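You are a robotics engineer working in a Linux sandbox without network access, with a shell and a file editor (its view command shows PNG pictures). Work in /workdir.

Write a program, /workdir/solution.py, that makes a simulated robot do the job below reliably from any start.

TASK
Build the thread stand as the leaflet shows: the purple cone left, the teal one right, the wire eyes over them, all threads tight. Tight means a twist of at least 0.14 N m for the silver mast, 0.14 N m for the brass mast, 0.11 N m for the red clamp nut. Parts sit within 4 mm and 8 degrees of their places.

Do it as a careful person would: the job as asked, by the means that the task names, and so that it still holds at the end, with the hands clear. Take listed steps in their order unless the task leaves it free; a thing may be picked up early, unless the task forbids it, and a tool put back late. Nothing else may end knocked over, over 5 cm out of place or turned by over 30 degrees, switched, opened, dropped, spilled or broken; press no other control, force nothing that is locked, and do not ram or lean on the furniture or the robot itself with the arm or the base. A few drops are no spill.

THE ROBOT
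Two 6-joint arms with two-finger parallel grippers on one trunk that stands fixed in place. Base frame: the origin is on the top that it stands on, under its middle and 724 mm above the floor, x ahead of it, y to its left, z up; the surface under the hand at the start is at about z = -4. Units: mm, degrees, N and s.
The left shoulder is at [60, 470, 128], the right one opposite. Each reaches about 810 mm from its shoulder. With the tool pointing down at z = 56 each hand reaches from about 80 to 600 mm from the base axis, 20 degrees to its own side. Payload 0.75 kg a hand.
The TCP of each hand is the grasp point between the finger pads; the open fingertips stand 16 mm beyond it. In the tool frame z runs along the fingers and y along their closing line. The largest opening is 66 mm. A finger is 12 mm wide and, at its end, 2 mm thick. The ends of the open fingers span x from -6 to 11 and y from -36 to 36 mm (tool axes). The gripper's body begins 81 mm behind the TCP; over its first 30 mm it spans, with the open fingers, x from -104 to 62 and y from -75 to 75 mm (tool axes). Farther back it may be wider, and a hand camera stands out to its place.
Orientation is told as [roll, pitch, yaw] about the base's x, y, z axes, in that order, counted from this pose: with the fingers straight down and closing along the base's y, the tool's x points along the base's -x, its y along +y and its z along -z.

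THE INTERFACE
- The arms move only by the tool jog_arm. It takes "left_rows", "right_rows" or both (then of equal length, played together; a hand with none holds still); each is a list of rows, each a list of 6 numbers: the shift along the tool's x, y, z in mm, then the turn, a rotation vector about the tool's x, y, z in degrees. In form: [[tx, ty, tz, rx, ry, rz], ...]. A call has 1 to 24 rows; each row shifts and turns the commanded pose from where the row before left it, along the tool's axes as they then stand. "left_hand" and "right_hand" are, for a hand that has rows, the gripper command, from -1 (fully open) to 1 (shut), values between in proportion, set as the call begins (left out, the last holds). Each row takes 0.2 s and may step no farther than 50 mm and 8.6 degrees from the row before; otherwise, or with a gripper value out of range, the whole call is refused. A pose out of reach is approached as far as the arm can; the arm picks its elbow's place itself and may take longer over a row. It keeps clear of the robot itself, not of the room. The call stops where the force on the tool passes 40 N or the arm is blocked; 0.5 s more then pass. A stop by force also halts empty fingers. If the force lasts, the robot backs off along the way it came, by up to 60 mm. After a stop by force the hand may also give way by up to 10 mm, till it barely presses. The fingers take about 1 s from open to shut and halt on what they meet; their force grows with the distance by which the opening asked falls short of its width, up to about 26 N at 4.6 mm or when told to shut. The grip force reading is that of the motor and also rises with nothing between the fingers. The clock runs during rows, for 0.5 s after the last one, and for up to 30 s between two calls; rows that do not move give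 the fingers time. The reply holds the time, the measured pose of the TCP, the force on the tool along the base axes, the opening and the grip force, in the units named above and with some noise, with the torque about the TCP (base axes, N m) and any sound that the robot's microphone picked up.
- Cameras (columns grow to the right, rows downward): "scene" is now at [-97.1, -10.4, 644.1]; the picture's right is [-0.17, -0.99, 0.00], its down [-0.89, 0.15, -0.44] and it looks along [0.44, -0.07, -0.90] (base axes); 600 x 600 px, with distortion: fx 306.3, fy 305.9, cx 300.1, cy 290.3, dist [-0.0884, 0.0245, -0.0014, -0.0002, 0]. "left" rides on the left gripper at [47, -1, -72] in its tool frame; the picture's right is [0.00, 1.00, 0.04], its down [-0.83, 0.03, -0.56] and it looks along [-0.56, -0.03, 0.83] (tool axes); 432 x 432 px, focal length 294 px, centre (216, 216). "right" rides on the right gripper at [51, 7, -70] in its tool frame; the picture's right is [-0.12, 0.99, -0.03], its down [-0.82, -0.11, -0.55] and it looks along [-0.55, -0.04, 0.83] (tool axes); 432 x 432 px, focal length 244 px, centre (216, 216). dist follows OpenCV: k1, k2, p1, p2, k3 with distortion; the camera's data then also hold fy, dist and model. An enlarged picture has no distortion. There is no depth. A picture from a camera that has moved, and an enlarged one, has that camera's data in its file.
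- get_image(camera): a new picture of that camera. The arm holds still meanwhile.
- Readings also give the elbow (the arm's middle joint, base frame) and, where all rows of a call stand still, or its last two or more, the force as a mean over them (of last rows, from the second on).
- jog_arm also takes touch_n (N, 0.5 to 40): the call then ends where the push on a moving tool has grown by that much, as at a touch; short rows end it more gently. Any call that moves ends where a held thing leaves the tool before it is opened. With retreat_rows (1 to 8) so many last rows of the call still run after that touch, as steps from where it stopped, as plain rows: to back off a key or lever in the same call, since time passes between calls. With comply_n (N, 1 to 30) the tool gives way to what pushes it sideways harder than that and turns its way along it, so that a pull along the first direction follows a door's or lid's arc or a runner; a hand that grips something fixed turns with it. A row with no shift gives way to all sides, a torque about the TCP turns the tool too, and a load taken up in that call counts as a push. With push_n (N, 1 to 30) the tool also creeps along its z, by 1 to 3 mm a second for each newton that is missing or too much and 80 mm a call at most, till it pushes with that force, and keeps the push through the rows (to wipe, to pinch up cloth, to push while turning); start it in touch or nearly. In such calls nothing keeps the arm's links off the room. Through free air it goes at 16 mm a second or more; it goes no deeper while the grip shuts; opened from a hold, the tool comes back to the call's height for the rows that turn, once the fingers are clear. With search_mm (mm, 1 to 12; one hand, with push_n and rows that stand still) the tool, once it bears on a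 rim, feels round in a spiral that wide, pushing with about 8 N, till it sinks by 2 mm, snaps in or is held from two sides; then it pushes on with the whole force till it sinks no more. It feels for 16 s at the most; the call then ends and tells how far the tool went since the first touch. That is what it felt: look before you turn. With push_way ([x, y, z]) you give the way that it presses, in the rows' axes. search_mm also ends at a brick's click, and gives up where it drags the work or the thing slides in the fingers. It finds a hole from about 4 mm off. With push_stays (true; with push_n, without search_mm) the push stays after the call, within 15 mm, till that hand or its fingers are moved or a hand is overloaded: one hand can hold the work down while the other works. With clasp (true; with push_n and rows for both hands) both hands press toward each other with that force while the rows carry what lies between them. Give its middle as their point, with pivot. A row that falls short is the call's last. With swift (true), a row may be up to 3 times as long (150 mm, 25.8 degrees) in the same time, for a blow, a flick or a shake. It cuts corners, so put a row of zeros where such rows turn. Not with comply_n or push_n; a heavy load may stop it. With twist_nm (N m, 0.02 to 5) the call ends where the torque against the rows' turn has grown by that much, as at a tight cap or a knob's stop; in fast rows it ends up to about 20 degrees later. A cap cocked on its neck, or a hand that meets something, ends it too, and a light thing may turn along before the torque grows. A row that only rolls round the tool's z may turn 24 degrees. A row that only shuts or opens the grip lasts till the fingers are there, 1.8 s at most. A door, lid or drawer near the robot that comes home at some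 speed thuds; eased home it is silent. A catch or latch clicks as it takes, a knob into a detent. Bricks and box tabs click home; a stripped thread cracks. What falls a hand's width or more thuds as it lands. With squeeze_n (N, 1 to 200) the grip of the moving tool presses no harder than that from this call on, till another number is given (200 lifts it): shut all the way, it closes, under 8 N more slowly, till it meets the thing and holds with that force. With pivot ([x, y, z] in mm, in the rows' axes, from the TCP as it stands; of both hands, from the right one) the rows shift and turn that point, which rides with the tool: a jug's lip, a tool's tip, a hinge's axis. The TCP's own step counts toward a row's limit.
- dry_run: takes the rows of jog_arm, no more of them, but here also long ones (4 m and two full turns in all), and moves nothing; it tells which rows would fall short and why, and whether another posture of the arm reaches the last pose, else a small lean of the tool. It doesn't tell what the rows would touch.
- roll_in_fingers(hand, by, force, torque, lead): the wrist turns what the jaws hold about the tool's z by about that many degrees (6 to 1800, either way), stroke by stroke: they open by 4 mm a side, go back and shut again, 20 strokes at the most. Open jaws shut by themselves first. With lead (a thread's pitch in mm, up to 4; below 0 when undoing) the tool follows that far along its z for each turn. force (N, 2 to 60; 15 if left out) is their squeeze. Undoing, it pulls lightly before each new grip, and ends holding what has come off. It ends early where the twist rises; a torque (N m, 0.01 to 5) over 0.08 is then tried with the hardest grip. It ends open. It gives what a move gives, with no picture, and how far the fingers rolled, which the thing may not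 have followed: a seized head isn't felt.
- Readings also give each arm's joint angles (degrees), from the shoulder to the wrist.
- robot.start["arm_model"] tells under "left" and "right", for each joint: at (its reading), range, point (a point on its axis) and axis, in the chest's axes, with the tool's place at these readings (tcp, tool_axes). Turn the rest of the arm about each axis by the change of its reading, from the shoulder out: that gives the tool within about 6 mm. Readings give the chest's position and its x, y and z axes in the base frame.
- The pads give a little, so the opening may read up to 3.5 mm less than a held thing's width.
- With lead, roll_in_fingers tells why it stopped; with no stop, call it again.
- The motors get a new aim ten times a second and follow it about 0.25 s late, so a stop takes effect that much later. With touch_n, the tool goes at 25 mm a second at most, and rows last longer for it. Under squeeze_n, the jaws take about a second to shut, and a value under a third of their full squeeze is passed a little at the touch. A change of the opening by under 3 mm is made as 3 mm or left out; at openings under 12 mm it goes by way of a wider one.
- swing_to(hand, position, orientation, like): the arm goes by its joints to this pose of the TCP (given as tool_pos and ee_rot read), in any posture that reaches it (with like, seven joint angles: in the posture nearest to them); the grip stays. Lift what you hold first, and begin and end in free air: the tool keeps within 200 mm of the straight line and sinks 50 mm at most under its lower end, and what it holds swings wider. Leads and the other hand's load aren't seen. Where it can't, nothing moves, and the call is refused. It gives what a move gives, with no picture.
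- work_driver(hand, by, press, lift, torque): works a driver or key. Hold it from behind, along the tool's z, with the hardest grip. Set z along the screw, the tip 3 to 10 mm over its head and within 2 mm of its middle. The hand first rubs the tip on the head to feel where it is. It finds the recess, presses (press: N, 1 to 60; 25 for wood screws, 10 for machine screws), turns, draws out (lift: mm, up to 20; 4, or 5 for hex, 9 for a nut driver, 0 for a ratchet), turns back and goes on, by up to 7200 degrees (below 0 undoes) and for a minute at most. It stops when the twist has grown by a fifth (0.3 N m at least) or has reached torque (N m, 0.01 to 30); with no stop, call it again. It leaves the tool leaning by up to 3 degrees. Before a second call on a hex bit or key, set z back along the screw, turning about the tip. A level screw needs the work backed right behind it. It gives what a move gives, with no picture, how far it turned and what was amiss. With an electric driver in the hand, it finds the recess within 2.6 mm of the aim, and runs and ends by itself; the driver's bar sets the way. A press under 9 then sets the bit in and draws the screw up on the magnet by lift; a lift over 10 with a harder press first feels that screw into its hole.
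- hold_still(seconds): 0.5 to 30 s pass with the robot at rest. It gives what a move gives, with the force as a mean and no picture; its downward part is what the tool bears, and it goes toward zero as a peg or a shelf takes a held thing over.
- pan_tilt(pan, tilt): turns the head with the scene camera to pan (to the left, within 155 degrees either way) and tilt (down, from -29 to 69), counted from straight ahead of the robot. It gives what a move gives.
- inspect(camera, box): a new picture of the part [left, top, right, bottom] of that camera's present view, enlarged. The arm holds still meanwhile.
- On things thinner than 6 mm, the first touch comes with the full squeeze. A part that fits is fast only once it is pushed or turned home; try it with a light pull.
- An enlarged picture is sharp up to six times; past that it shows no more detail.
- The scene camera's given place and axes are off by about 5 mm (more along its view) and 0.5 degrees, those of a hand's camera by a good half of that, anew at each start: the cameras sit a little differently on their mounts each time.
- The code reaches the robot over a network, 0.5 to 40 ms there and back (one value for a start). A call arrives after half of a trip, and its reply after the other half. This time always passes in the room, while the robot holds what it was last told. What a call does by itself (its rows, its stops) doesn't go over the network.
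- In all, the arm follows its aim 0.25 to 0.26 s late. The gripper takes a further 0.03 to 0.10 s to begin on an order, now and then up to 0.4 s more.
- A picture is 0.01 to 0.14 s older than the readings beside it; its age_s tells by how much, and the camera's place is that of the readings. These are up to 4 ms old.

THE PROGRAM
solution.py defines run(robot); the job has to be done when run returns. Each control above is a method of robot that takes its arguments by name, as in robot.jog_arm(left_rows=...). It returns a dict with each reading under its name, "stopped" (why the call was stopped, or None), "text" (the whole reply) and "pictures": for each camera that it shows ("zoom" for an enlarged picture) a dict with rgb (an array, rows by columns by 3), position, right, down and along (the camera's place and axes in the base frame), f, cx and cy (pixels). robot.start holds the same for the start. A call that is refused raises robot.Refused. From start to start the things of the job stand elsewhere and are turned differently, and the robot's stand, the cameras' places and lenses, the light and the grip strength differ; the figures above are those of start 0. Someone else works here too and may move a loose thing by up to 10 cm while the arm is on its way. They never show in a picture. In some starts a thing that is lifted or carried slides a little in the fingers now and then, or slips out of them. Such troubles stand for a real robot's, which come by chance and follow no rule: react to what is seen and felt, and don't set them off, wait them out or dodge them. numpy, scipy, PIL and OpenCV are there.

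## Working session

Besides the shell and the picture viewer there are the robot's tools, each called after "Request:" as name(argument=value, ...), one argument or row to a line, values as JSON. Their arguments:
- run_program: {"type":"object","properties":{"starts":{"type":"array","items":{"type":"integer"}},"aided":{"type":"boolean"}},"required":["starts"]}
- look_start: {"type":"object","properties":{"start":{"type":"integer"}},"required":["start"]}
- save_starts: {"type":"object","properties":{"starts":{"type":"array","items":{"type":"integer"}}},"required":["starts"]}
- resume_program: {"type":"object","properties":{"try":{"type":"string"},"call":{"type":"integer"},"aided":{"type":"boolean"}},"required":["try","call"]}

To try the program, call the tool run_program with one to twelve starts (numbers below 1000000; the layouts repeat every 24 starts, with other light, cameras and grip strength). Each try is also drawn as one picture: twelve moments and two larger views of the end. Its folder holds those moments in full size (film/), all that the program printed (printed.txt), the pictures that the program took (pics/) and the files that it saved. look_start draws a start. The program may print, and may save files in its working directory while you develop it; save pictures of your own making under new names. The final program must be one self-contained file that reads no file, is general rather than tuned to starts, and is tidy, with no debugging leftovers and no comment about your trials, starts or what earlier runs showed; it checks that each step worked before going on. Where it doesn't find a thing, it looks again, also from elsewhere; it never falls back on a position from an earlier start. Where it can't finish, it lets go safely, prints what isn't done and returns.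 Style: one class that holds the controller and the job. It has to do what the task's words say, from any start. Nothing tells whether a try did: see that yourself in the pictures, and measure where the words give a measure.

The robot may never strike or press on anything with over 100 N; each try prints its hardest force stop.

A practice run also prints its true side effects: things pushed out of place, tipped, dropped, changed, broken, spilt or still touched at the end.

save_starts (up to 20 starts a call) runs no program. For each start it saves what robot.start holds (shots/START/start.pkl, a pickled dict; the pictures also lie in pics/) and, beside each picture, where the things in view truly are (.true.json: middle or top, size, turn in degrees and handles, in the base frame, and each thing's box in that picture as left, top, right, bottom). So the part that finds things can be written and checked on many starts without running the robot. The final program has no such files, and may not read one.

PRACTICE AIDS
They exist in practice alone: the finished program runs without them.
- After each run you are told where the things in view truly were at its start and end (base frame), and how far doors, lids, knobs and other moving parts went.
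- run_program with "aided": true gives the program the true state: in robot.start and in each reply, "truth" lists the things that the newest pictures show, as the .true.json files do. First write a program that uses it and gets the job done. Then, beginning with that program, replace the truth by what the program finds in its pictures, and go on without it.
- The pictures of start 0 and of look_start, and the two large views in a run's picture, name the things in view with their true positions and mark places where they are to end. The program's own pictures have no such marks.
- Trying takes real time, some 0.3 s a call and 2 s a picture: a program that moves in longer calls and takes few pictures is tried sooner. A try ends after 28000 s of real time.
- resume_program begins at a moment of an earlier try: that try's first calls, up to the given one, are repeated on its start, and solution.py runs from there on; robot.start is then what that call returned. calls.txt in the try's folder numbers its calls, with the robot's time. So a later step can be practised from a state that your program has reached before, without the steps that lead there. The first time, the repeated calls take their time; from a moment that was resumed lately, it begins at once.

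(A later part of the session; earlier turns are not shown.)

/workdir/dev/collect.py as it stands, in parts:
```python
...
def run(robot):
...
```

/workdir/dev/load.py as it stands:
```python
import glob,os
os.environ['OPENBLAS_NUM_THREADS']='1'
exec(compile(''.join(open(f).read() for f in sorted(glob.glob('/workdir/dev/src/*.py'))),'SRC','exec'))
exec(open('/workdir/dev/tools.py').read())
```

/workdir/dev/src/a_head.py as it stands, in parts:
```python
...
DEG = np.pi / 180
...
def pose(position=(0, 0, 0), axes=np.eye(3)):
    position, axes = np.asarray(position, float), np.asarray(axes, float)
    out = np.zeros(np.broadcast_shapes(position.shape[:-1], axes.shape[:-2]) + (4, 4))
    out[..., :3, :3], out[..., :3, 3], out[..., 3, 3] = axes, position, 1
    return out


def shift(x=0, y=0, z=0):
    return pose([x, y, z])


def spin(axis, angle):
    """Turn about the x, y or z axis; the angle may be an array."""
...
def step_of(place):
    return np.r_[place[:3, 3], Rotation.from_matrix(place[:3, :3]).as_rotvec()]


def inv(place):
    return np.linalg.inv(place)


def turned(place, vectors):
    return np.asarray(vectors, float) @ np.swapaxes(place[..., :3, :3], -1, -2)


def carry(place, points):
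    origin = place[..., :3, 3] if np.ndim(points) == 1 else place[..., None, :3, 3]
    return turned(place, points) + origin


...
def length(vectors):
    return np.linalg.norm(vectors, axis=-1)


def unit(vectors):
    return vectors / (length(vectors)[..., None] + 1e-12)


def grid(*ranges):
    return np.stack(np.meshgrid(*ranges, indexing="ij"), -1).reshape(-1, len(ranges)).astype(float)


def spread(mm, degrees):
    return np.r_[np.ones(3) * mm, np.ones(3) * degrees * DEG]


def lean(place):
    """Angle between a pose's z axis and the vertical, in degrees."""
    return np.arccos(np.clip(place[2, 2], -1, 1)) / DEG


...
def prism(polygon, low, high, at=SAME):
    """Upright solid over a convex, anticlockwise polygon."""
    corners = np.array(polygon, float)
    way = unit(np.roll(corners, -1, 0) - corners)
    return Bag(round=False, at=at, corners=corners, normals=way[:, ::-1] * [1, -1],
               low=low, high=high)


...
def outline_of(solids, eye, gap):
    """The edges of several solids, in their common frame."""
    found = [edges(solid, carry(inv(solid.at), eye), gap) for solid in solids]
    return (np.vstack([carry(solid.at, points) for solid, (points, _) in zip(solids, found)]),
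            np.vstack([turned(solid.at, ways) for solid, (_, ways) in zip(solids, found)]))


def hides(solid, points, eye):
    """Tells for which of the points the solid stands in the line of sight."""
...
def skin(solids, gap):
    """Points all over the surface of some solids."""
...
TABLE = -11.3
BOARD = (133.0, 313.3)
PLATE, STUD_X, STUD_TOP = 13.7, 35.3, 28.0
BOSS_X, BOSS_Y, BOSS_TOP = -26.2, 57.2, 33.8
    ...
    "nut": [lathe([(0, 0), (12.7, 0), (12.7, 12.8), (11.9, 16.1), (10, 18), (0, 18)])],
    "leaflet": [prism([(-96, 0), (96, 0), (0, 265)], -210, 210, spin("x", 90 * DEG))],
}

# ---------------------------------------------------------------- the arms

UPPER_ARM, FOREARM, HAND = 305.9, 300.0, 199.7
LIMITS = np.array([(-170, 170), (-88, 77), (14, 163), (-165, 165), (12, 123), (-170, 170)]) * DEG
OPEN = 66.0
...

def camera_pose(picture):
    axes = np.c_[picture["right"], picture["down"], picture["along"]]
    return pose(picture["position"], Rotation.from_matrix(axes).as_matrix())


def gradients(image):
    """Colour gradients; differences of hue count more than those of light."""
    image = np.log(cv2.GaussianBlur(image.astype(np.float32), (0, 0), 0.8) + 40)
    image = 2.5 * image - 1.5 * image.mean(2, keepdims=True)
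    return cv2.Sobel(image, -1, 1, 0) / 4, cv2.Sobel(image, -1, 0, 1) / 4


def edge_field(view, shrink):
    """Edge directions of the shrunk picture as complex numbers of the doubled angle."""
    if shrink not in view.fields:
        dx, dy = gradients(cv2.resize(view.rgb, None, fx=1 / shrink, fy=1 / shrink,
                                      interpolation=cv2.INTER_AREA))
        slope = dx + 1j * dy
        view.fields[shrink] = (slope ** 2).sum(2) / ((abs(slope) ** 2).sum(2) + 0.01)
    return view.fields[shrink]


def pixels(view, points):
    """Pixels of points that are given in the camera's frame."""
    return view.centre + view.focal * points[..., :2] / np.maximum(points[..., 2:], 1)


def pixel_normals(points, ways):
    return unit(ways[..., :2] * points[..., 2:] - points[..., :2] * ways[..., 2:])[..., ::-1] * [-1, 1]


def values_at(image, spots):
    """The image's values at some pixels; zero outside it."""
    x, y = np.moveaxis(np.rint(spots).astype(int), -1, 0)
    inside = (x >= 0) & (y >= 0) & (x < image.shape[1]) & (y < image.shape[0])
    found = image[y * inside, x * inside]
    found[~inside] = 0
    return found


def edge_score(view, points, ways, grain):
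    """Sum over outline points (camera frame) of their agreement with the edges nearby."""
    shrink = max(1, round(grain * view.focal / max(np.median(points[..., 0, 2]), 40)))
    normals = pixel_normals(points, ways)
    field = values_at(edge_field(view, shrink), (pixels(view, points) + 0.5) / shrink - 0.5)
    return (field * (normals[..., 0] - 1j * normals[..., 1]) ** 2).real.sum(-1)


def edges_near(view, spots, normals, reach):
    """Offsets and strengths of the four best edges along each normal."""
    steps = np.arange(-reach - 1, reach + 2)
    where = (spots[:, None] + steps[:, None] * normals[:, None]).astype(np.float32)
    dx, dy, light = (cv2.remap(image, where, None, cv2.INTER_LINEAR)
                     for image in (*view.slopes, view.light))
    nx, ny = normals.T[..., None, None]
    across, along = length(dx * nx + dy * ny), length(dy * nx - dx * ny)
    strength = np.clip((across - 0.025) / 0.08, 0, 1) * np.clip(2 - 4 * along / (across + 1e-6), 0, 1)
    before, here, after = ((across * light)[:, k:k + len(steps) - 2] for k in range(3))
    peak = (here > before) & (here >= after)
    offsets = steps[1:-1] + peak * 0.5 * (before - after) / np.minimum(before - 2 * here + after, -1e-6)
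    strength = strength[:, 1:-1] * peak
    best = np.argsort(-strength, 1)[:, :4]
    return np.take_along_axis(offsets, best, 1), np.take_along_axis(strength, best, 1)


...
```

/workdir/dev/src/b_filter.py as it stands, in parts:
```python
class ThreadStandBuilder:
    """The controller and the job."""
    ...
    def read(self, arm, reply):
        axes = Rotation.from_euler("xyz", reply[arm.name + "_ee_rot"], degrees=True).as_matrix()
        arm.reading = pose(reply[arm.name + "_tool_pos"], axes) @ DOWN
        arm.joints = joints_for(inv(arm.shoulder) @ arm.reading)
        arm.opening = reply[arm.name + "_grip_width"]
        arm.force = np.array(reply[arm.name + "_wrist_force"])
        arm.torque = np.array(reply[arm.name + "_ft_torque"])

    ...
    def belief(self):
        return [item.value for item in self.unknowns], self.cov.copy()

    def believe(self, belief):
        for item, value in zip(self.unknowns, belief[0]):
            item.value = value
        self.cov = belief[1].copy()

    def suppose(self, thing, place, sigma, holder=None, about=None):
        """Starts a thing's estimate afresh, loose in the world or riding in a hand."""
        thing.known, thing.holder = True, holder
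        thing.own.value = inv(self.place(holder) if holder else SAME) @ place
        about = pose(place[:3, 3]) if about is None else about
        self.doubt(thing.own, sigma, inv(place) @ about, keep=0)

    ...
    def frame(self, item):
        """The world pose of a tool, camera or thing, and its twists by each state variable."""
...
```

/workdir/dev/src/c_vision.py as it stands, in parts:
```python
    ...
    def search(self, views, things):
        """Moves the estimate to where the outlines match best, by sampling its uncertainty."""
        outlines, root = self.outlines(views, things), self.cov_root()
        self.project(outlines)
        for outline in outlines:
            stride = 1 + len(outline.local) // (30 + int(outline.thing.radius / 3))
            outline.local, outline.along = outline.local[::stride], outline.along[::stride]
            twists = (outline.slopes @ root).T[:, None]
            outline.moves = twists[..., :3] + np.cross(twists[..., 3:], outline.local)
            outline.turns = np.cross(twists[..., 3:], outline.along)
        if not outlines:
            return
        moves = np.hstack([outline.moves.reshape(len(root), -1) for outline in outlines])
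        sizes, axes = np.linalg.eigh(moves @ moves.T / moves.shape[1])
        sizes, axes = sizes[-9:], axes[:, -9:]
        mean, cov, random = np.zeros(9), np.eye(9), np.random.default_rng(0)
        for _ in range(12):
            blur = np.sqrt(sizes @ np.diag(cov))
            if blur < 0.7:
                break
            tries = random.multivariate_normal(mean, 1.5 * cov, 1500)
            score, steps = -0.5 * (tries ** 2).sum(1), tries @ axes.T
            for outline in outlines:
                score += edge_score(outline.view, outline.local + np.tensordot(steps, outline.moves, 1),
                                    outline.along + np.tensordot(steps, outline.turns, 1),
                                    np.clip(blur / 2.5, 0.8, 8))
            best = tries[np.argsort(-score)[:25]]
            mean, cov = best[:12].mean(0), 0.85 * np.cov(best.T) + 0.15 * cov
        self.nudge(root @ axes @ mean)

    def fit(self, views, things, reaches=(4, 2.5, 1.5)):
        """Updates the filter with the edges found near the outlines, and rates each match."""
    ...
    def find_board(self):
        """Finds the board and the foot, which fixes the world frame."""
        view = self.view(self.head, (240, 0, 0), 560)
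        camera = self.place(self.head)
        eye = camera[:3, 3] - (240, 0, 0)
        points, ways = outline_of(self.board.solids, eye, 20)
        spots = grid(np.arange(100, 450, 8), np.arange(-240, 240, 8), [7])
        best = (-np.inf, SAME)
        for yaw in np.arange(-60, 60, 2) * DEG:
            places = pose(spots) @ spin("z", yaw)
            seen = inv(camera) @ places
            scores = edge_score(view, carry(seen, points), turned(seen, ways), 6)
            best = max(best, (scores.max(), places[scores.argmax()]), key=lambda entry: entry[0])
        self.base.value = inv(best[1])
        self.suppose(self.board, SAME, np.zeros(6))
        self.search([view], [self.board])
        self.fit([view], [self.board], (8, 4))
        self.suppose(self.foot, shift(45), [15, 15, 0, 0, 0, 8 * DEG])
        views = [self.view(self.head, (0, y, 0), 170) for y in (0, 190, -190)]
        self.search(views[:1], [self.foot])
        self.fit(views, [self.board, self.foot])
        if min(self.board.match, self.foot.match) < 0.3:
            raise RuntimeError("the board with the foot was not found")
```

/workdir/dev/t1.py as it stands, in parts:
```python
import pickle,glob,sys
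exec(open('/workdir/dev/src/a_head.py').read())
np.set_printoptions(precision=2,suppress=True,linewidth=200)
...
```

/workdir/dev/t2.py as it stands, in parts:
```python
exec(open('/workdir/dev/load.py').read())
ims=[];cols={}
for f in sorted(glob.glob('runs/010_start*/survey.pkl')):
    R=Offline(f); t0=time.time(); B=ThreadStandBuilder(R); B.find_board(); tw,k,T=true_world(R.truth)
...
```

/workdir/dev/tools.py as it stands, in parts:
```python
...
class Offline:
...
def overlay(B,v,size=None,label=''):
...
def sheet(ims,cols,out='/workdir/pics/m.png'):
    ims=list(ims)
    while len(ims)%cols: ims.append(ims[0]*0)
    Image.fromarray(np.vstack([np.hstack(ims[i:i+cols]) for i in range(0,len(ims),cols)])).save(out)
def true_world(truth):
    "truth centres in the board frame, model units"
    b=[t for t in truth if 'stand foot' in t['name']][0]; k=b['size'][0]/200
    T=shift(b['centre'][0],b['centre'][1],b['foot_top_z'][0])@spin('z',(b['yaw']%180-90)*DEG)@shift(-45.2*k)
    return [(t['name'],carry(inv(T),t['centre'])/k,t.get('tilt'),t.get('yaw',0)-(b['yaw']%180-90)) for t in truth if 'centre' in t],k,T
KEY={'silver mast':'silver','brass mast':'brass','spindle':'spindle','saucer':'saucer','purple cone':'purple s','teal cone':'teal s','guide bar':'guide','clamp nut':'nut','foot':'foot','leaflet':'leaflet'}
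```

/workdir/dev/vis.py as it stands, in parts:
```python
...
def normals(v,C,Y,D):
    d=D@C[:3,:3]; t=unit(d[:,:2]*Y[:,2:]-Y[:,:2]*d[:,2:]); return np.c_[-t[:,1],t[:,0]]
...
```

```bash
cd /workdir && python - <<'EOF'
s=open('/workdir/dev/src/a_head.py').read()
s=s.replace('''

# ---------------------------------------------------------------- the arms
''','''
# Hue and its tolerance, then the ranges of saturation and of brightness against white.
COLOURS = {"purple": (280, 45, 0.15, 1, 0.1, 2), "teal": (180, 28, 0.3, 1, 0.1, 2),
           "red": (358, 20, 0.4, 1, 0.2, 2), "yellow": (42, 20, 0.5, 1, 0.15, 2),
           "wood": (30, 22, 0.2, 0.62, 0.3, 2), "black": (0, 180, 0, 0.4, 0, 0.42),
           "grey": (0, 180, 0, 0.3, 0.3, 2)}


def attitudes(kind, fallen):
    """The ways in which a part usually rests, or the other ways."""
    if kind == "bar":
        tilts, count = [180 * fallen], 72
    elif kind in ("saucer", "nut"):
        tilts, count = [18, 36, 180] + [90 if kind == "nut" else 160] if fallen else [0], 12
    else:
        tilts, count = [{"cone": 95, "spindle": 90}.get(kind, 93)] if fallen else [0], 60
    return [spin("z", yaw) @ spin("y", tilt * DEG) for tilt in tilts
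            for yaw in np.arange(count if tilt % 180 or kind == "bar" else 1) * 2 * np.pi / count]


# ---------------------------------------------------------------- the arms
''')
s=s.replace('''def gradients(image''','''def coloured(rgb, colour):
    """Mask of the pixels that have a colour; the picture's brightest areas count as white."""
    image = cv2.GaussianBlur(rgb.astype(np.float32), (0, 0), 1)
    light = image.mean(2)
    white = np.median(image[light >= np.percentile(light, 85)], 0)
    hue, saturation, value = cv2.split(cv2.cvtColor(image / white, cv2.COLOR_RGB2HSV))
    middle, tolerance, dullest, richest, darkest, brightest = COLOURS[colour]
    return ((abs((hue - middle + 180) % 360 - 180) <= tolerance) & (saturation >= dullest)
            & (saturation <= richest) & (value >= darkest) & (value <= brightest)).astype(np.float32)


def gradients(image''')
open('/workdir/dev/src/a_head.py','w').write(s)
s=open('/workdir/dev/src/c_vision.py').read()
s=s.replace("outline_of(self.board.solids, eye, 20)","outline_of(self.board.solids[:1], eye, 30)")
s+='''
    def ground(self, points):
        """Height of the table, the board or the foot's plate under some points."""
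        plate, on_foot = self.foot.solids[0], carry(inv(self.place(self.foot)), points)
        inside = (on_foot[:, :2] @ plate.normals.T < (plate.normals * plate.corners).sum(1)).all(1)
        return np.where(inside, PLATE, np.where((abs(points[:, :2]) < BOARD).all(1), 0, TABLE))

    def sightings(self, view, thing, spots, turns, grain, mask=None):
        """Scores the outline of a part resting at all spots in all attitudes; best first."""
        camera, found = self.place(view.camera), []
        spots[:, 2] = self.ground(spots)
        body = 0.8 * (thing.cloud - thing.middle)[:len(skin(thing.solids[:1], 4))]
        body = body[::len(body) // 20] + (thing.kind == "bar") * 0.2 * -thing.middle
        cells = np.floor(spots[:, :2] / 90) @ [1, 100]
        for cell, turn in product(np.unique(cells), turns):
            middles = spots[cells == cell] - [0, 0, turned(turn, thing.cloud - thing.middle)[:, 2].min()]
            local, facing = carry(inv(camera), middles)[:, None], inv(camera) @ turn
            scores = np.ones(len(middles))
            if mask is not None:
                scores = values_at(mask, pixels(view, local + turned(facing, body))).mean(1)
            keep = scores > 0.25
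            if keep.any():
                eye = turned(inv(turn), camera[:3, 3] - middles.mean(0)) + thing.middle
                points, ways = outline_of(thing.solids, eye, 3 * grain)
                scores[keep] *= edge_score(view, local[keep] + turned(facing, points - thing.middle),
                                           turned(facing, ways), grain) / len(points)
                found += [(scores[i], pose(middles[i]) @ turn @ pose(-thing.middle))
                          for i in np.argsort(-scores * keep)[:12] if keep[i]]
        return sorted(found, key=lambda entry: -entry[0])

    def examine(self, camera, thing, guess):
        """Looks closely at a guessed place and leaves the best resting pose in the filter."""
        middle = carry(guess, thing.middle)
        view = self.view(camera, middle, thing.radius + 30)
        if thing.kind in ("saucer", "nut"):
            around = np.arange(-10, 11, 1.3)
            turns = attitudes(thing.kind, False) + attitudes(thing.kind, True)
            guess = self.sightings(view, thing, middle + grid(around, around, [0]), turns, 1)[0][1]
        self.suppose(thing, guess, spread(3, 4), about=pose(carry(guess, thing.middle)))
        self.fit([view], [thing], (5, 3, 2))
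        place, sight = self.place(thing), self.middle(thing) - self.place(camera)[:3, 3]
        upright = lean(place) < 9
        if upright:
            yaw = np.arctan2(place[1, 0], place[0, 0])
            place = pose(self.middle(thing)) @ spin("z", yaw) @ pose(-thing.middle)
        for rise in np.arange(25, -25, -0.5):
            resting = pose(sight / min(sight[2], -30) * rise) @ place
            cloud = carry(resting, thing.cloud)
            if (cloud[:, 2] < self.ground(cloud) + 0.25).any():
                break
        self.suppose(thing, resting, np.r_[3, 3, 1, np.array([2, 2, 4]) * DEG] * (1 if upright else 2))
        self.fit([view], [thing])

    def find(self, thing, views):
        """Seeks a loose part in some pictures, and tells whether it was found."""
        thing.known, thing.holder = False, None
        before, best = self.belief(), (FOUND - 0.15, None)
        others = cKDTree(np.vstack([carry(self.place(other), other.cloud) for other in self.parts
                                    if other.known] + [(0, 0, 1e4)]))
        table = grid(np.arange(-290, 250, 3), np.arange(-560, 560, 3), [0])
        masks = [coloured(view.rgb, thing.colour) for view in views]
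        for fallen in (False, True):
            found, tried = [], []
            for view, mask in zip(views, masks):
                local = carry(inv(self.place(view.camera)), table + [0, 0, 8 if fallen else thing.middle[2]])
                wide = int((70 if thing.kind == "bar" else 25) * view.focal / np.median(length(local))) + 1
                spots = table[values_at(cv2.blur(mask, (wide, wide)), pixels(view, local)) > 0.12]
                found += self.sightings(view, thing, spots, attitudes(thing.kind, fallen), 2, mask)
            for _, guess in sorted(found, key=lambda entry: -entry[0]):
                middle = carry(guess, thing.middle)
                if len(tried) == 4 or any(length(middle - spot) < 15 for spot in tried) \\
                        or np.median(others.query(carry(guess, thing.cloud[::9]))[0]) < 5:
                    continue
                tried.append(middle)
                self.examine(views[0].camera, thing, guess)
                if thing.shown > 25 and thing.match > best[0]:
                    best = thing.match, self.belief()
                self.believe(before)
                if best[0] > FOUND:
                    break
            if best[0] > FOUND:
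                break
        thing.known = best[1] is not None
        self.believe(best[1] or before)
        return thing.known
'''
open('/workdir/dev/src/c_vision.py','w').write(s)
s=open('/workdir/dev/src/a_head.py').read()
s=s.replace('''def camera_pose(''','''FOUND = 0.55  # share of a part's outline on edges that leaves no doubt


def camera_pose(''')
open('/workdir/dev/src/a_head.py','w').write(s)
EOF
cat > dev/t3.py <<'EOF'
exec(open('/workdir/dev/load.py').read())
ims=[]
ex=ThreadStandBuilder.examine; log=[]
def ex2(s,c,t,g): ex(s,c,t,g); log.append(t.match)
ThreadStandBuilder.examine=ex2
for f in sorted(glob.glob('runs/010_start*/survey.pkl'))[int(sys.argv[1])::2]:
    R=Offline(f); t0=time.time(); B=ThreadStandBuilder(R); B.find_board(); tw,k,T=true_world(R.truth)
    vs=[B.view(B.head,(-10,y,20),290) for y in (250,-250)]; out=f[9:16]
    for i in (6,7,1,2,3,8,4,5,0,9):
        t=B.parts[i]; log.clear(); ok=B.find(t,vs); m=B.middle(t)
        e,tilt=min([(length(m-c),tilt) for n,c,tilt,yaw in tw if KEY[t.name] in n]+[(999,0)])
        bad=not ok or e>5 or abs(lean(B.place(t))-tilt)>7 or len(log)>1
        out+=' %s %s'%(t.kind[:3],'/'.join('%d'%(100*x) for x in log))+(' [e%.0f t%.0f/%d%s]'%(e,lean(B.place(t)),tilt,'' if ok else ' NO') if bad else '')
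        if bad: ims.append(overlay(B,B.view(B.head,m,t.radius+10),330,f[9:16]+t.name))
    print(out,'%.0fs'%(time.time()-t0),flush=True)
pickle.dump(ims,open('/tmp/ims%s.pkl'%sys.argv[1],'wb'))
EOF
cat > dev/t3.sh <<'EOF'
cd /workdir; python dev/t3.py 0 & python dev/t3.py 1; wait
python -c "
exec(open('/workdir/dev/load.py').read())
ims=sum([pickle.load(open('/tmp/ims%d.pkl'%i,'rb')) for i in (0,1)],[]); print(len(ims)); sheet(ims[:15],5)"
EOF
bash dev/t3.sh
```

```text
start0/ con 98 con 8/6/6/12/94 [e3 t95/95] bra 83 spi 92 spi 43/70 [e9 t0/0] bar 89 sau 68 [e16 t35/0] sau 67 [e15 t35/0] sil 76 nut 67 [e1 t179/0] 36s
start12 con 94 [e77 t0/0] con 97 [e77 t1/0] bra 86 [e77 t1/0] spi 78 [e76 t1/0] spi 76 [e78 t0/0] bar 93 [e76 t1/0] sau 64 [e82 t32/0] sau 66 [e83 t33/0] sil 40/59 [e341 t2/0] nut 75 [e76 t1/0] 38s
start14 con 98 con 98 bra 81 spi 94 spi 92 bar 87 sau 76 [e8 t16/0] sau 51/79 [e8 t15/0] sil 80 nut 77 29s
start15 con 98 con 97 bra 82 spi 95 spi 41/92 [e1 t1/0] bar 89 sau 50/56 [e16 t36/0] sau 50/55 [e16 t37/0] sil 30/69 [e1 t0/0] nut 43/36/37/52/44/38/45/51 [e596 t90/90] 33s
start19 con 97 con 95 bra 87 spi 94 spi 96 bar 93 sau 86 sau 82 sil 85 nut 59 [e2 t20/37] 25s
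start17 con 96 con 99 bra 85 spi 93 spi 40/96 [e2 t1/0] bar 88 sau 50/47/23/33/53/50/54/30 [e16 t36/0] sau 48/51/22/32/54/48/56 [e16 t36/0] sil 60 [e318 t3/0] nut 64 [e1 t178/0] 54s
start2/ con 98 con 94 bra 82 spi 93 spi 89 bar 88 sau 60 [e17 t35/0] sau 60 [e17 t36/0] sil 83 nut 62 [e3 t178/0] 29s
start5/ con 95 con 97 bra 89 spi 94 spi 89 bar 93 sau 61 [e8 t165/0] sau 64 [e15 t35/0] sil 51/33/49/29/27/23/34/18 [e337 t2/0] nut 67 [e2 t174/0] 62s
start7/ con 96 con 98 bra 87 spi 97 spi 93 bar 93 sau 81 [e6 t20/16] sau 78 [e6 t16/16] sil 31/25/28/80 [e1 t0/0] nut 74 32s
start6/ con 99 con 96 bra 81 spi 88 spi 84 bar 94 sau 59 [e16 t38/0] sau 61 [e16 t38/0] sil 22/21/24/49/39/24/31/23 [e362 t2/0] nut 32/20/48/35/29/46/64 [e202 t90/30] 74s
start9/ con 98 con 96 bra 89 spi 95 spi 35/92 [e1 t1/0] bar 92 sau 61 [e16 t37/0] sau 64 [e16 t37/0] sil 64 [e336 t2/0] nut 65 [e2 t179/0] 30s
47
```

```bash
cd /workdir && python - <<'EOF'
s=open('/workdir/dev/src/c_vision.py').read()
s=s.replace("outline_of(self.board.solids[:1], eye, 30)","outline_of([self.board.solids[0], plate], eye, 25)")
s=s.replace("        eye = camera[:3, 3] - (240, 0, 0)\n","        eye = camera[:3, 3] - (240, 0, 0)\n        plate = prism(self.foot.solids[0].corners, 0, PLATE, FOOT_PLACE)\n")
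s=s.replace("self.suppose(self.foot, shift(45), [15, 15, 0, 0, 0, 8 * DEG])","self.suppose(self.foot, FOOT_PLACE, [3, 3, 0, 0, 0, 2 * DEG])")
s=s.replace('''        self.search([view], [self.board])
        self.fit([view], [self.board], (8, 4))
        self.suppose(self.foot, FOOT_PLACE, [3, 3, 0, 0, 0, 2 * DEG])
        views = [self.view(self.head, (0, y, 0), 170) for y in (0, 190, -190)]
        self.search(views[:1], [self.foot])
        self.fit(views, [self.board, self.foot])
''','''        self.suppose(self.foot, FOOT_PLACE, [1, 1, 0, 0, 0, DEG])
        both = [self.board, self.foot]
        self.search([view], both)
        self.fit([view], both, (12, 8, 4))
        self.fit([self.view(self.head, (0, y, 0), 170) for y in (0, 190, -190)], both)
''')
open('/workdir/dev/src/c_vision.py','w').write(s)
s=open('/workdir/dev/src/a_head.py').read()
s=s.replace("PLATE, STUD_X,","FOOT_PLACE = shift(45.4)\nPLATE, STUD_X,")
open('/workdir/dev/src/a_head.py','w').write(s)
EOF
cat > dev/t4.py <<'EOF'
exec(open('/workdir/dev/load.py').read())
ims=[]
for st in (0,12,6):
    R=Offline(f'runs/010_start{st}/survey.pkl'); B=ThreadStandBuilder(R); B.find_board(); tw,k,T=true_world(R.truth); print(B.board.match,B.foot.match)
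    for i,key in ((4,'saucer'),(9,'nut'),(0,'silver')):
        t=B.parts[i]; n,c,tilt,yaw=[x for x in tw if key in x[0]][0]
        B.suppose(t,pose(c-t.middle),[2,2,.3,.01,.01,.01]); v=B.view(B.head,c,t.radius+10); B.fit([v],[t]); print(t.name,t.match,tilt)
        im=overlay(B,v); h=int(1200/2*(1-min(1,(t.radius+8)*v.focal/carry(inv(B.place(B.head)),c)[2]/300))); ims.append(cv2.resize(im[h:1200-h,h:1200-h],(330,330),interpolation=cv2.INTER_AREA))
    v=B.view(B.head,(-10,250*np.sign(c[1]),20),290); m=coloured(v.rgb,'grey'); ims.append(cv2.resize((v.rgb*(.4+.6*m[...,None])).astype(np.uint8),(330,330),interpolation=cv2.INTER_AREA))
sheet(ims,4)
EOF
python dev/t4.py
```

```text
0.792983532547304 0.8134522377493895
saucer 0.9009651414426728 0
clamp nut 0.7403706457685797 0
silver mast 0.7612189874236249 0
0.7675515896013736 0.7506496477092601
saucer 0.850152663114281 0
clamp nut 0.7501648587100438 0
silver mast 0.7369255179244656 0
0.8721860364598745 0.7496670737202434
saucer 0.8684841851928782 0
clamp nut 0.29801451626277325 30
silver mast 0.7265995629844152 0
```

View /workdir/pics/m.png

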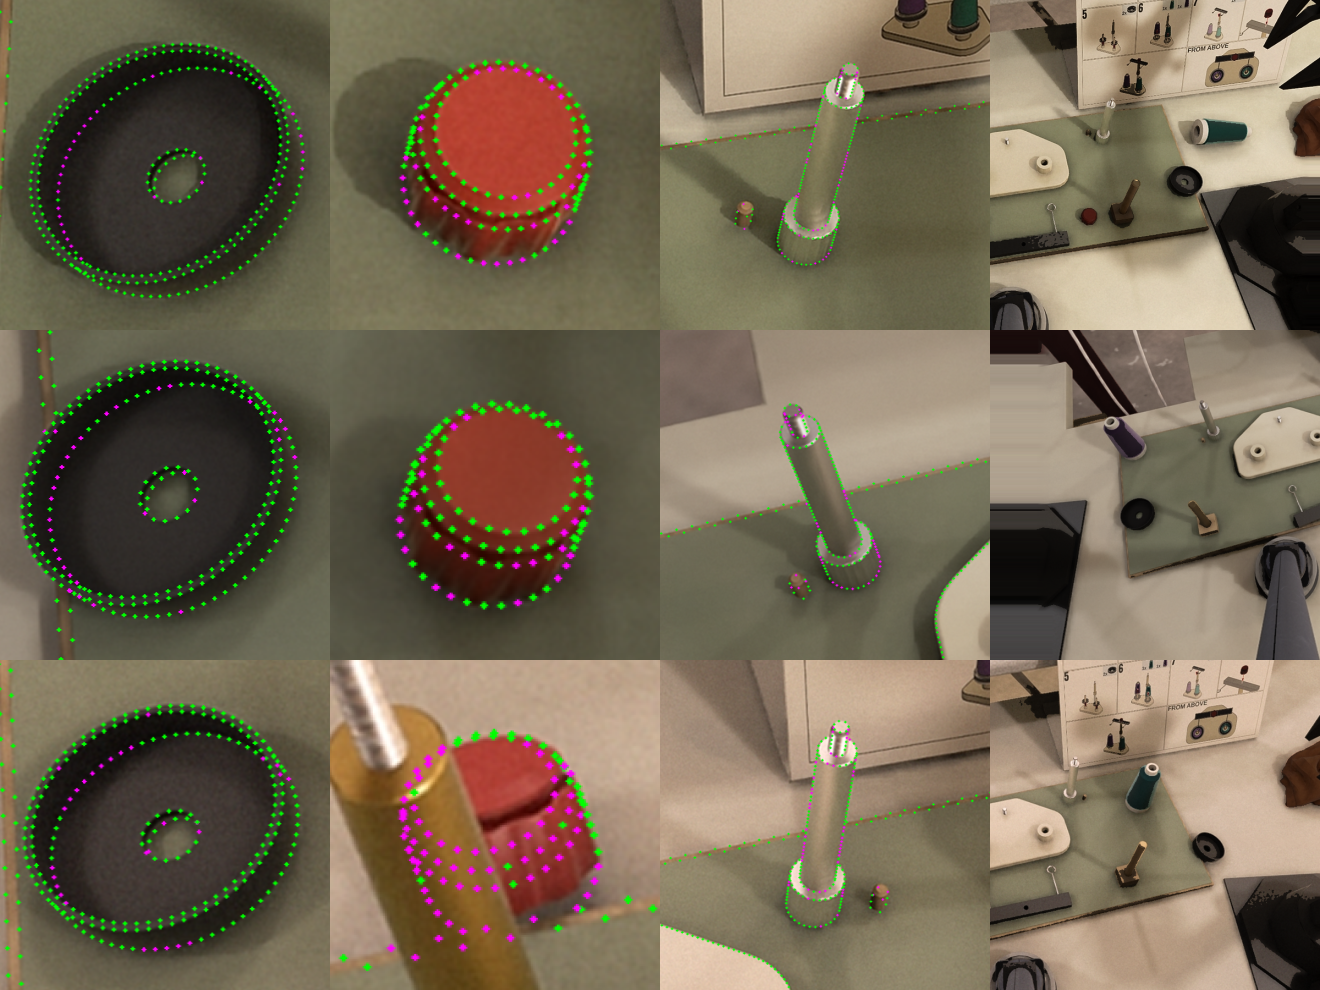

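```bash
cd /workdir && python - <<'EOF'
s=open('/workdir/dev/src/a_head.py').read()
s=s.replace('"""Sum over outline points (camera frame) of their agreement with the edges nearby."""','"""How well each outline point (camera frame) agrees with the edges within a grain."""')
s=s.replace("** 2).real.sum(-1)","** 2).real").replace("((abs(slope) ** 2).sum(2) + 0.01)","((abs(slope) ** 2).sum(2) + 0.005)")
s=s.replace('''    if kind == "bar":
        tilts, count = [180 * fallen], 72
    elif kind in ("saucer", "nut"):
        tilts, count = [18, 36, 180] + [90 if kind == "nut" else 160] if fallen else [0], 12
    else:
        tilts, count = [{"cone": 95, "spindle": 90}.get(kind, 93)] if fallen else [0], 60
    return [spin("z", yaw) @ spin("y", tilt * DEG) for tilt in tilts
''','''    usual, other, count = {
        "bar": ([0], [180], 90), "saucer": ([0, 20], [180, 160], 8), "nut": ([0, 30, 90], [180], 12),
        "cone": ([0], [95], 48), "spindle": ([0], [90], 90)}.get(kind, ([0], [93], 90))
    return [spin("z", yaw) @ spin("y", tilt * DEG) for tilt in (other if fallen else usual)
''')
s=s.replace("FOUND = 0.55  # share of a part's outline on edges that leaves no doubt","SURE, LIKELY = 0.62, 0.45  # shares of a part's outline that lie on edges")
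open('/workdir/dev/src/a_head.py','w').write(s)
s=open('/workdir/dev/src/c_vision.py').read()
s=s.replace("np.clip(blur / 2.5, 0.8, 8))","np.clip(blur / 2.5, 0.8, 8)).sum(1)").replace("turned(seen, ways), 6)","turned(seen, ways), 6).sum(1)")
s=s[:s.index("    def sightings(")]
s+='''    def sightings(self, view, thing, turns):
        """Scored poses at which a picture shows a part's colour and outline, at rest."""
        camera, mask, found = self.place(view.camera), coloured(view.rgb, thing.colour), []
        spots = grid(np.arange(-290, 250, 2.5), np.arange(-560, 560, 2.5), [0])
        spots[:, 2] = self.ground(spots)
        heights = [-turned(turn, thing.cloud - thing.middle)[:, 2].min() for turn in turns]
        local = carry(inv(camera), spots + [0, 0, heights[0]])
        wide = int((80 if thing.kind == "bar" else 16) * view.focal / np.median(length(local))) + 1
        spots = spots[values_at(cv2.blur(mask, (wide, wide)), pixels(view, local)) > 0.15]
        body = skin(thing.solids[:1], 4)
        body = 0.8 * body[::len(body) // 20] + 0.2 * body.mean(0) - thing.middle
        cells = np.floor(spots[:, :2] / 80) @ [1, 100]
        for cell, (turn, height) in product(np.unique(cells), zip(turns, heights)):
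            middles = spots[cells == cell] + [0, 0, height]
            local, facing = carry(inv(camera), middles)[:, None], inv(camera) @ turn
            tint = values_at(mask, pixels(view, local + turned(facing, body))).mean(1)
            keep = tint > 0.25
            if keep.any():
                eye = turned(inv(turn), camera[:3, 3] - middles[keep].mean(0)) + thing.middle
                points, ways = outline_of(thing.solids, eye, 5)
                shown = ~hides(thing.solids[0], points, eye)
                scores = edge_score(view, local[keep] + turned(facing, points[shown] - thing.middle),
                                    turned(facing, ways[shown]), 1.7)
                pieces = [piece.mean(1).clip(0) ** 0.5 for piece in np.array_split(scores, 8, 1)]
                scores = np.mean(pieces, 0) * np.minimum(tint[keep], 0.7) ** 0.5
                found += [Bag(score=scores[i], view=view, middle=middles[keep][i], turn=turn)
                          for i in np.argsort(-scores)[:10]]
        return found

    def examine(self, view, thing, guess):
        """Fits a guessed pose to a picture, and slides it along the line of sight till it rests."""
        self.suppose(thing, guess, spread(3, 5), about=pose(carry(guess, thing.middle)))
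        self.fit([view], [thing], (5, 3, 2))
        place, sight = self.place(thing), self.middle(thing) - self.place(view.camera)[:3, 3]
        upright = lean(place) < 8
        if upright:
            yaw = np.arctan2(place[1, 0], place[0, 0])
            place = pose(self.middle(thing)) @ spin("z", yaw) @ pose(-thing.middle)
        places = pose(np.arange(25, -25, -0.5)[:, None] * sight / min(sight[2], -30)) @ place
        clouds = carry(places, thing.cloud)
        resting = places[abs((clouds[..., 2] - self.ground(clouds)).min(1)).argmin()]
        self.suppose(thing, resting, np.r_[3, 3, 1, np.array([2, 2, 4]) * DEG] * (1 if upright else 2))
        self.fit([view], [thing])

    def find(self, thing, views):
        """Seeks a loose part in some pictures, and tells whether it was found."""
        thing.known, thing.holder = False, None
        before, best = self.belief(), Bag(score=LIKELY, belief=None)
        others = cKDTree(np.vstack([carry(self.place(other), other.cloud) for other in self.parts
                                    if other.known] + [(0, 0, 1e4)]))
        for fallen in (False, True):
            turns, picks = attitudes(thing.kind, fallen), []
            for guess in ranked(sum((self.sightings(view, thing, turns) for view in views), [])):
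                guess.place = pose(guess.middle) @ guess.turn @ pose(-thing.middle)
                if len(picks) < 16 and all(length(guess.middle - pick.middle) > 12
                                           or lean(inv(guess.turn) @ pick.turn) > 18 for pick in picks) \\
                        and np.median(others.query(carry(guess.place, thing.cloud[::9]))[0]) > 5:
                    picks.append(guess)
            for pick in picks:
                self.examine(pick.view, thing, pick.place)
                pick.score, pick.place = thing.match * min(thing.shown / 30, 1), self.place(thing)
                self.believe(before)
            for pick in ranked(picks)[:3]:
                if pick.score > best.score - 0.15:
                    close = self.view(pick.view.camera, pick.middle, thing.radius + 25)
                    self.examine(close, thing, pick.place)
                    if thing.shown > 30 and thing.match > best.score:
                        best = Bag(score=thing.match, belief=self.belief())
                    self.believe(before)
            if best.score > SURE:
                break
        thing.known = best.belief is not None
        self.believe(best.belief or before)
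        return thing.known

    def overview(self):
        """Enlarged pictures of the scene camera that cover the table."""
        return [self.view(self.head, (x, y, 30), 185) for x in (-110, 90) for y in (360, 120, -120, -360)]
'''
s=s.replace("(on_foot[:, :2] @ plate.normals.T < (plate.normals * plate.corners).sum(1)).all(1)","(on_foot[..., :2] @ plate.normals.T < (plate.normals * plate.corners).sum(1)).all(-1)").replace("(abs(points[:, :2]) < BOARD).all(1)","(abs(points[..., :2]) < BOARD).all(-1)")
open('/workdir/dev/src/c_vision.py','w').write(s)
s=open('/workdir/dev/src/a_head.py').read()
s=s.replace('''def spread(mm''','''def ranked(entries):
    return sorted(entries, key=lambda entry: -entry.score)


def spread(mm''')
open('/workdir/dev/src/a_head.py','w').write(s)
s=open('/workdir/dev/t3.py').read()
s=s.replace("log.append(t.match)","(c not in [id(v) for v in vs] and id(c) not in [id(v) for v in vs]) and log.append(t.match)").replace("vs=[B.view(B.head,(-10,y,20),290) for y in (250,-250)]","vs=B.overview()").replace(" or len(log)>1","").replace("c not in [id(v) for v in vs] and ","")
open('/workdir/dev/t3.py','w').write(s)
EOF
bash dev/t3.sh
```

```text
start12 con 95 con 97 bra 89 spi 92/86 spi 87 bar 92 sau 85 sau 71/71 sil 73/59 nut 77 93s
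start0/ con 98/98 con 94 bra 83 spi 90/91 spi 90 bar 89 sau 91 sau 88 sil 76/53 nut 74/48 94s
start15 con 98 con 97 bra 83 spi 96/93 spi 93 bar 90 sau 83 sau 80 sil 70/41 nut 70/52/53 66s
start14 con 98 con 98 bra 81 spi 95/93 spi 93 bar 87 sau 83 sau 89 sil 81 nut 77 81s
start19 con 97 con 95 bra 87 spi 96/93 spi 93 bar 93 sau 86/81 sau 85/81 sil 85 nut 72 75s
start17 con 95 con 99 bra 86 spi 93/97 spi 93 bar 87 sau 90 sau 84 sil 77 nut 77 78s
start5/ con 95 con 97 bra 89 spi 94/89 spi 89 bar 93 sau 87 sau 95 sil 83/67 nut 73/59 65s
start2/ con 98 con 94 bra 84 spi 94/90 spi 91 bar 87 sau 80/82/90 sau 80/82 sil 83 nut 79 80s
start7/ con 97 con 98 bra 87 spi 97/95 spi 95 bar 93 sau 95 sau 80 sil 82 nut 76 76s
start6/ con 98 con 96 bra 82 spi 89/84 spi 84 bar 94 sau 80 sau 87 sil 74 nut 66/55 [e10 t100/30] 75s
start9/ con 98 con 97 bra 88 spi 95/91 spi 91 bar 92 sau 95 sau 57/95 sil 75/63 nut 76/57 65s
1
```

```bash
cd /workdir && cat > dev/t5.py <<'EOF'
exec(open('/workdir/dev/load.py').read())
import cProfile,pstats
def main():
    R=Offline('runs/010_start9/survey.pkl'); B=ThreadStandBuilder(R); B.find_board(); vs=B.overview()
    for i in (6,7,1,2,3,8,4,5,0,9): B.find(B.parts[i],vs)
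cProfile.run('main()','/tmp/p'); pstats.Stats('/tmp/p').sort_stats('cumtime').print_stats(28)
EOF
python dev/t5.py | cut -c1-130 | tail -32
```

```text
   ncalls  tottime  percall  cumtime  percall filename:lineno(function)
        1    0.000    0.000   75.754   75.754 {built-in method builtins.exec}
        1    0.002    0.002   75.754   75.754 <string>:1(<module>)
        1    0.002    0.002   75.752   75.752 /workdir/dev/t5.py:3(main)
       10    0.421    0.042   67.422    6.742 SRC:813(find)
       10    0.004    0.000   51.864    5.186 {built-in method builtins.sum}
       90    0.001    0.000   51.860    0.576 SRC:821(<genexpr>)
       80    5.654    0.071   51.859    0.648 SRC:769(sightings)
     8043    2.160    0.000   27.584    0.003 SRC:424(edge_score)
     9243    8.857    0.001   15.598    0.002 SRC:411(pixel_normals)
       26    0.005    0.000   12.480    0.480 SRC:610(view)
       26    2.388    0.092   12.045    0.463 <string>:12(inspect)
   497582   10.976    0.000   10.976    0.000 {method 'reduce' of 'numpy.ufunc' objects}
     8266    0.167    0.000   10.037    0.001 SRC:178(outline_of)
    36592    1.516    0.000    8.629    0.000 SRC:150(edges)
   103438    1.571    0.000    7.511    0.000 SRC:80(unit)
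      146    0.025    0.000    7.393    0.051 SRC:798(examine)
   242265    0.217    0.000    7.026    0.000 SRC:76(length)
    21276    6.472    0.000    6.472    0.000 SRC:406(pixels)
      294    1.030    0.004    6.458    0.022 SRC:705(fit)
      620    0.167    0.000    6.395    0.010 <string>:19(warp)
    19779    4.703    0.000    5.535    0.000 SRC:415(values_at)
     1240    4.703    0.004    4.703    0.004 {warpAffine}
        1    0.045    0.045    4.272    4.272 SRC:739(find_board)
        1    0.000    0.000    4.004    4.004 SRC:844(overview)
    62634    0.044    0.000    3.664    0.000 {method 'sum' of 'numpy.ndarray' objects}
    47996    0.526    0.000    2.784    0.000 SRC:137(ring)
```

```bash
cd /workdir && python - <<'EOF'
s=open('/workdir/dev/src/a_head.py').read()
s=s.replace("    return np.linalg.norm(vectors, axis=-1)",'    return np.sqrt(np.einsum("...i,...i", vectors, vectors))')
a=s.index("def pixels(view"); b=s.index("def edges_near(")
s=s[:a]+'''def pixels(view, points):
    """Pixels of points that are given in the camera's frame."""
    density = view.focal / np.maximum(points[..., 2], 1)
    return np.stack([view.centre[k] + density * points[..., k] for k in (0, 1)], -1)


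def pixel_normals(points, ways):
    return unit(np.cross(points, ways)[..., :2])


def values_at(image, spots):
    """The image's values at some pixels; zero outside it."""
    x, y = np.moveaxis(np.rint(spots).astype(np.int32), -1, 0)
    inside = (x >= 0) & (y >= 0) & (x < image.shape[1]) & (y < image.shape[0])
    return image.ravel()[(y * image.shape[1] + x) * inside] * inside


def edge_score(view, points, ways, grain):
    """How well the points of many outlines (camera frame) agree with the edges within a grain."""
    shrink = max(1, round(grain * view.focal / max(np.median(points[:, 0, 2]), 40)))
    normals = pixel_normals(points if ways.ndim == 3 else points.mean(0), ways)
    field = values_at(edge_field(view, shrink), (pixels(view, points) + 0.5) / shrink - 0.5)
    return (field * (normals[..., 0] - 1j * normals[..., 1]) ** 2).real


'''+s[b:]
open('/workdir/dev/src/a_head.py','w').write(s)
s=open('/workdir/dev/src/c_vision.py').read()
s=s.replace("            keep = tint > 0.25\n","            keep = tint > (0.25 if thing.radius < 40 else 0.5)\n")
s+='''
    def look(self, things, centre, radius, cameras, wide=()):
        """Updates the filter from enlarged pictures of a place, and from some whole pictures."""
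        views = [self.view(camera) for camera in wide]
        views += [self.view(camera, centre, radius) for camera in cameras]
        self.search(views, things)
        self.fit(views, things)
        return views

    def find_leaflet(self):
        """Finds the leaflet's stand, which the arms have to keep clear of."""
        view, camera = self.view(self.head, (250, -100, 100), 700), self.place(self.head)
        found = []
        for y, yaw in product(range(-600, 600, 150), np.arange(-30, 31, 3) * DEG):
            spots, turn = grid(np.arange(150, 450, 6), np.arange(y, y + 150, 6), [TABLE]), spin("z", yaw)
            eye = turned(inv(turn), camera[:3, 3] - spots.mean(0))
            points, ways = (turned(inv(camera) @ turn, vectors)
                            for vectors in outline_of(self.leaflet.solids, eye, 20))
            scores = edge_score(view, carry(inv(camera), spots)[:, None] + points, ways, 6).sum(1)
            found.append(Bag(score=scores.max(), place=pose(spots[scores.argmax()]) @ turn))
        self.suppose(self.leaflet, ranked(found)[0].place, np.zeros(6))
'''
open('/workdir/dev/src/c_vision.py','w').write(s)
EOF
cat > dev/t6.py <<'EOF'
exec(open('/workdir/dev/load.py').read())
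ims=[]
for f in sorted(glob.glob('runs/010_start*/survey.pkl')):
    R=Offline(f); B=ThreadStandBuilder(R); B.find_board(); tw,k,T=true_world(R.truth); B.find_leaflet()
    out=f[9:16]+' leaf %s %s'%((step_of(B.place(B.leaflet))/spread(1,1))[[0,1,5]],[(c,y) for n,c,_,y in tw if n=='leaflet'])
    used=[]
    for t in B.parts:
        for j,(n,c,tilt,yaw) in enumerate(tw):
            if KEY[t.name] in n and j not in used and tilt<5 and t.kind!='bar' and not t.known: used.append(j); B.suppose(t,pose(c-t.middle),[2,2,.5,.01,.01,.01])
    K=[t for t in B.things if t.known and t is not B.leaflet]
    for a in B.arms:
        t0=time.time(); C=B.place(a.camera); v=B.look(K,None,0,[],[a.camera])[0]
        out+=' | %.2f %.2f %.1fdeg %.1fs'%(B.foot.match,B.board.match,length(step_of(inv(C)@B.place(a.camera))[3:])/DEG,time.time()-t0)
        ims.append((B.foot.match,overlay(B,v,400,f[9:16])))
    print(out)
ims.sort(key=lambda x:x[0]); sheet([x[1] for x in ims[:5]]+[overlay(B,B.view(B.head,(250,-350,100),300),400)],3)
EOF
python dev/t6.py
```

```text
start0/ leaf [216.  -6.  15.] [(array([ 244.2, -361. ,  121. ]), -90.0)] | 0.68 0.79 3.4deg 0.6s | 0.65 0.72 4.7deg 0.6s
start12 leaf [234.  66.   3.] [(array([ 252.8, -360. ,  116.5]), -90.0)] | 0.60 0.61 4.2deg 0.7s | 0.63 0.79 5.5deg 0.7s
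start14 leaf [330. 132.  15.] [(array([ 239.2, -353.7,  118.6]), -90.0)] | 0.63 0.66 1.4deg 0.6s | 0.59 0.82 3.0deg 0.6s
start15 leaf [252. 546.  15.] [(array([ 253.9, -323.3,  119.8]), -89.0)] | 0.63 0.66 5.6deg 0.7s | 0.58 0.77 2.4deg 0.6s
start17 leaf [258. 534.  12.] [(array([ 238.8, -365.9,  116.9]), -90.0)] | 0.64 0.60 3.5deg 0.6s | 0.61 0.85 4.8deg 0.6s
start19 leaf [276. 546.  12.] [(array([ 243.6, -358.1,  121.4]), -90.0)] | 0.62 0.69 1.3deg 0.6s | 0.65 0.73 2.0deg 0.6s
start2/ leaf [258. 540.  12.] [(array([ 240.8, -332.2,  116.3]), -89.0)] | 0.63 0.74 4.4deg 0.6s | 0.63 0.78 2.1deg 0.6s
start5/ leaf [240. 546.  18.] [(array([ 252.3, -383.8,  124.5]), -90.0)] | 0.61 0.69 4.4deg 0.7s | 0.69 0.71 3.1deg 0.6s
start6/ leaf [234. 516.  21.] [(array([ 250.5, -348. ,  119.2]), -92.0)] | 0.68 0.71 3.9deg 0.6s | 0.51 0.73 2.5deg 0.6s
start7/ leaf [270. 552.  12.] [(array([ 252.5, -384.9,  122.8]), -91.0)] | 0.62 0.73 4.3deg 0.7s | 0.67 0.74 2.0deg 0.5s
start9/ leaf [258. 534.  12.] [(array([ 245.6, -374. ,  118. ]), -91.0)] | 0.63 0.71 1.0deg 0.7s | 0.63 0.74 4.7deg 0.7s
```

```bash
cd /workdir && cat > dev/t7.py <<'EOF'
exec(open('/workdir/dev/load.py').read())
R=Offline('runs/010_start19/survey.pkl'); B=ThreadStandBuilder(R); B.find_board(); tw,k,T=true_world(R.truth)
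B.suppose(B.leaflet,shift(243.6,-358,TABLE),np.zeros(6)); ims=[overlay(B,B.view(B.head,(250,-300,100),360),520)]
for a in B.arms: ims.append(overlay(B,B.look([B.board,B.foot],None,0,[],[a.camera])[0],520))
sheet(ims,3)
EOF
python dev/t7.py
```

```text
(no output)
```

View /workdir/pics/m.png

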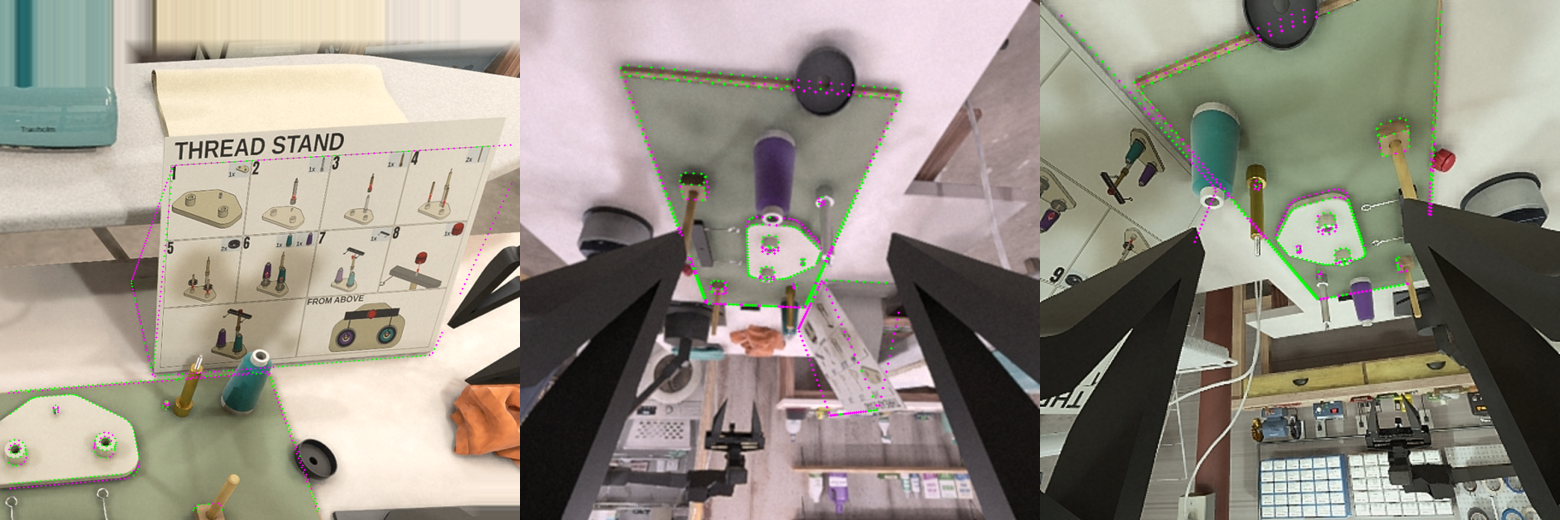

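```bash
cd /workdir && sed -i 's/prism(\[(-96, 0), (96, 0), (0, 265)\]/prism([(-96, 0), (-93, 0), (96, 265)]/' dev/src/a_head.py && python dev/t6.py | cut -c1-90
```

```text
start0/ leaf [ 240. -366.   -3.] [(array([ 244.2, -361. ,  121. ]), -90.0)] | 0.68 0.79 3.
start12 leaf [162. 510.  -9.] [(array([ 252.8, -360. ,  116.5]), -90.0)] | 0.65 0.61 4.2de
start14 leaf [288. 546.   6.] [(array([ 239.2, -353.7,  118.6]), -90.0)] | 0.63 0.66 1.4de
start15 leaf [ 270. -342.   -3.] [(array([ 253.9, -323.3,  119.8]), -89.0)] | 0.63 0.66 5.
start17 leaf [ 252. -384.    0.] [(array([ 238.8, -365.9,  116.9]), -90.0)] | 0.64 0.60 3.
start19 leaf [246. 546.  18.] [(array([ 243.6, -358.1,  121.4]), -90.0)] | 0.62 0.69 1.3de
start2/ leaf [246. 540.  15.] [(array([ 240.8, -332.2,  116.3]), -89.0)] | 0.63 0.74 4.4de
start5/ leaf [264. 558.  15.] [(array([ 252.3, -383.8,  124.5]), -90.0)] | 0.61 0.69 4.4de
start6/ leaf [ 258. -360.   -3.] [(array([ 250.5, -348. ,  119.2]), -92.0)] | 0.68 0.71 3.
start7/ leaf [258. 558.  15.] [(array([ 252.5, -384.9,  122.8]), -91.0)] | 0.62 0.73 4.3de
start9/ leaf [240. 540.  18.] [(array([ 245.6, -374. ,  118. ]), -91.0)] | 0.63 0.71 1.0de
```

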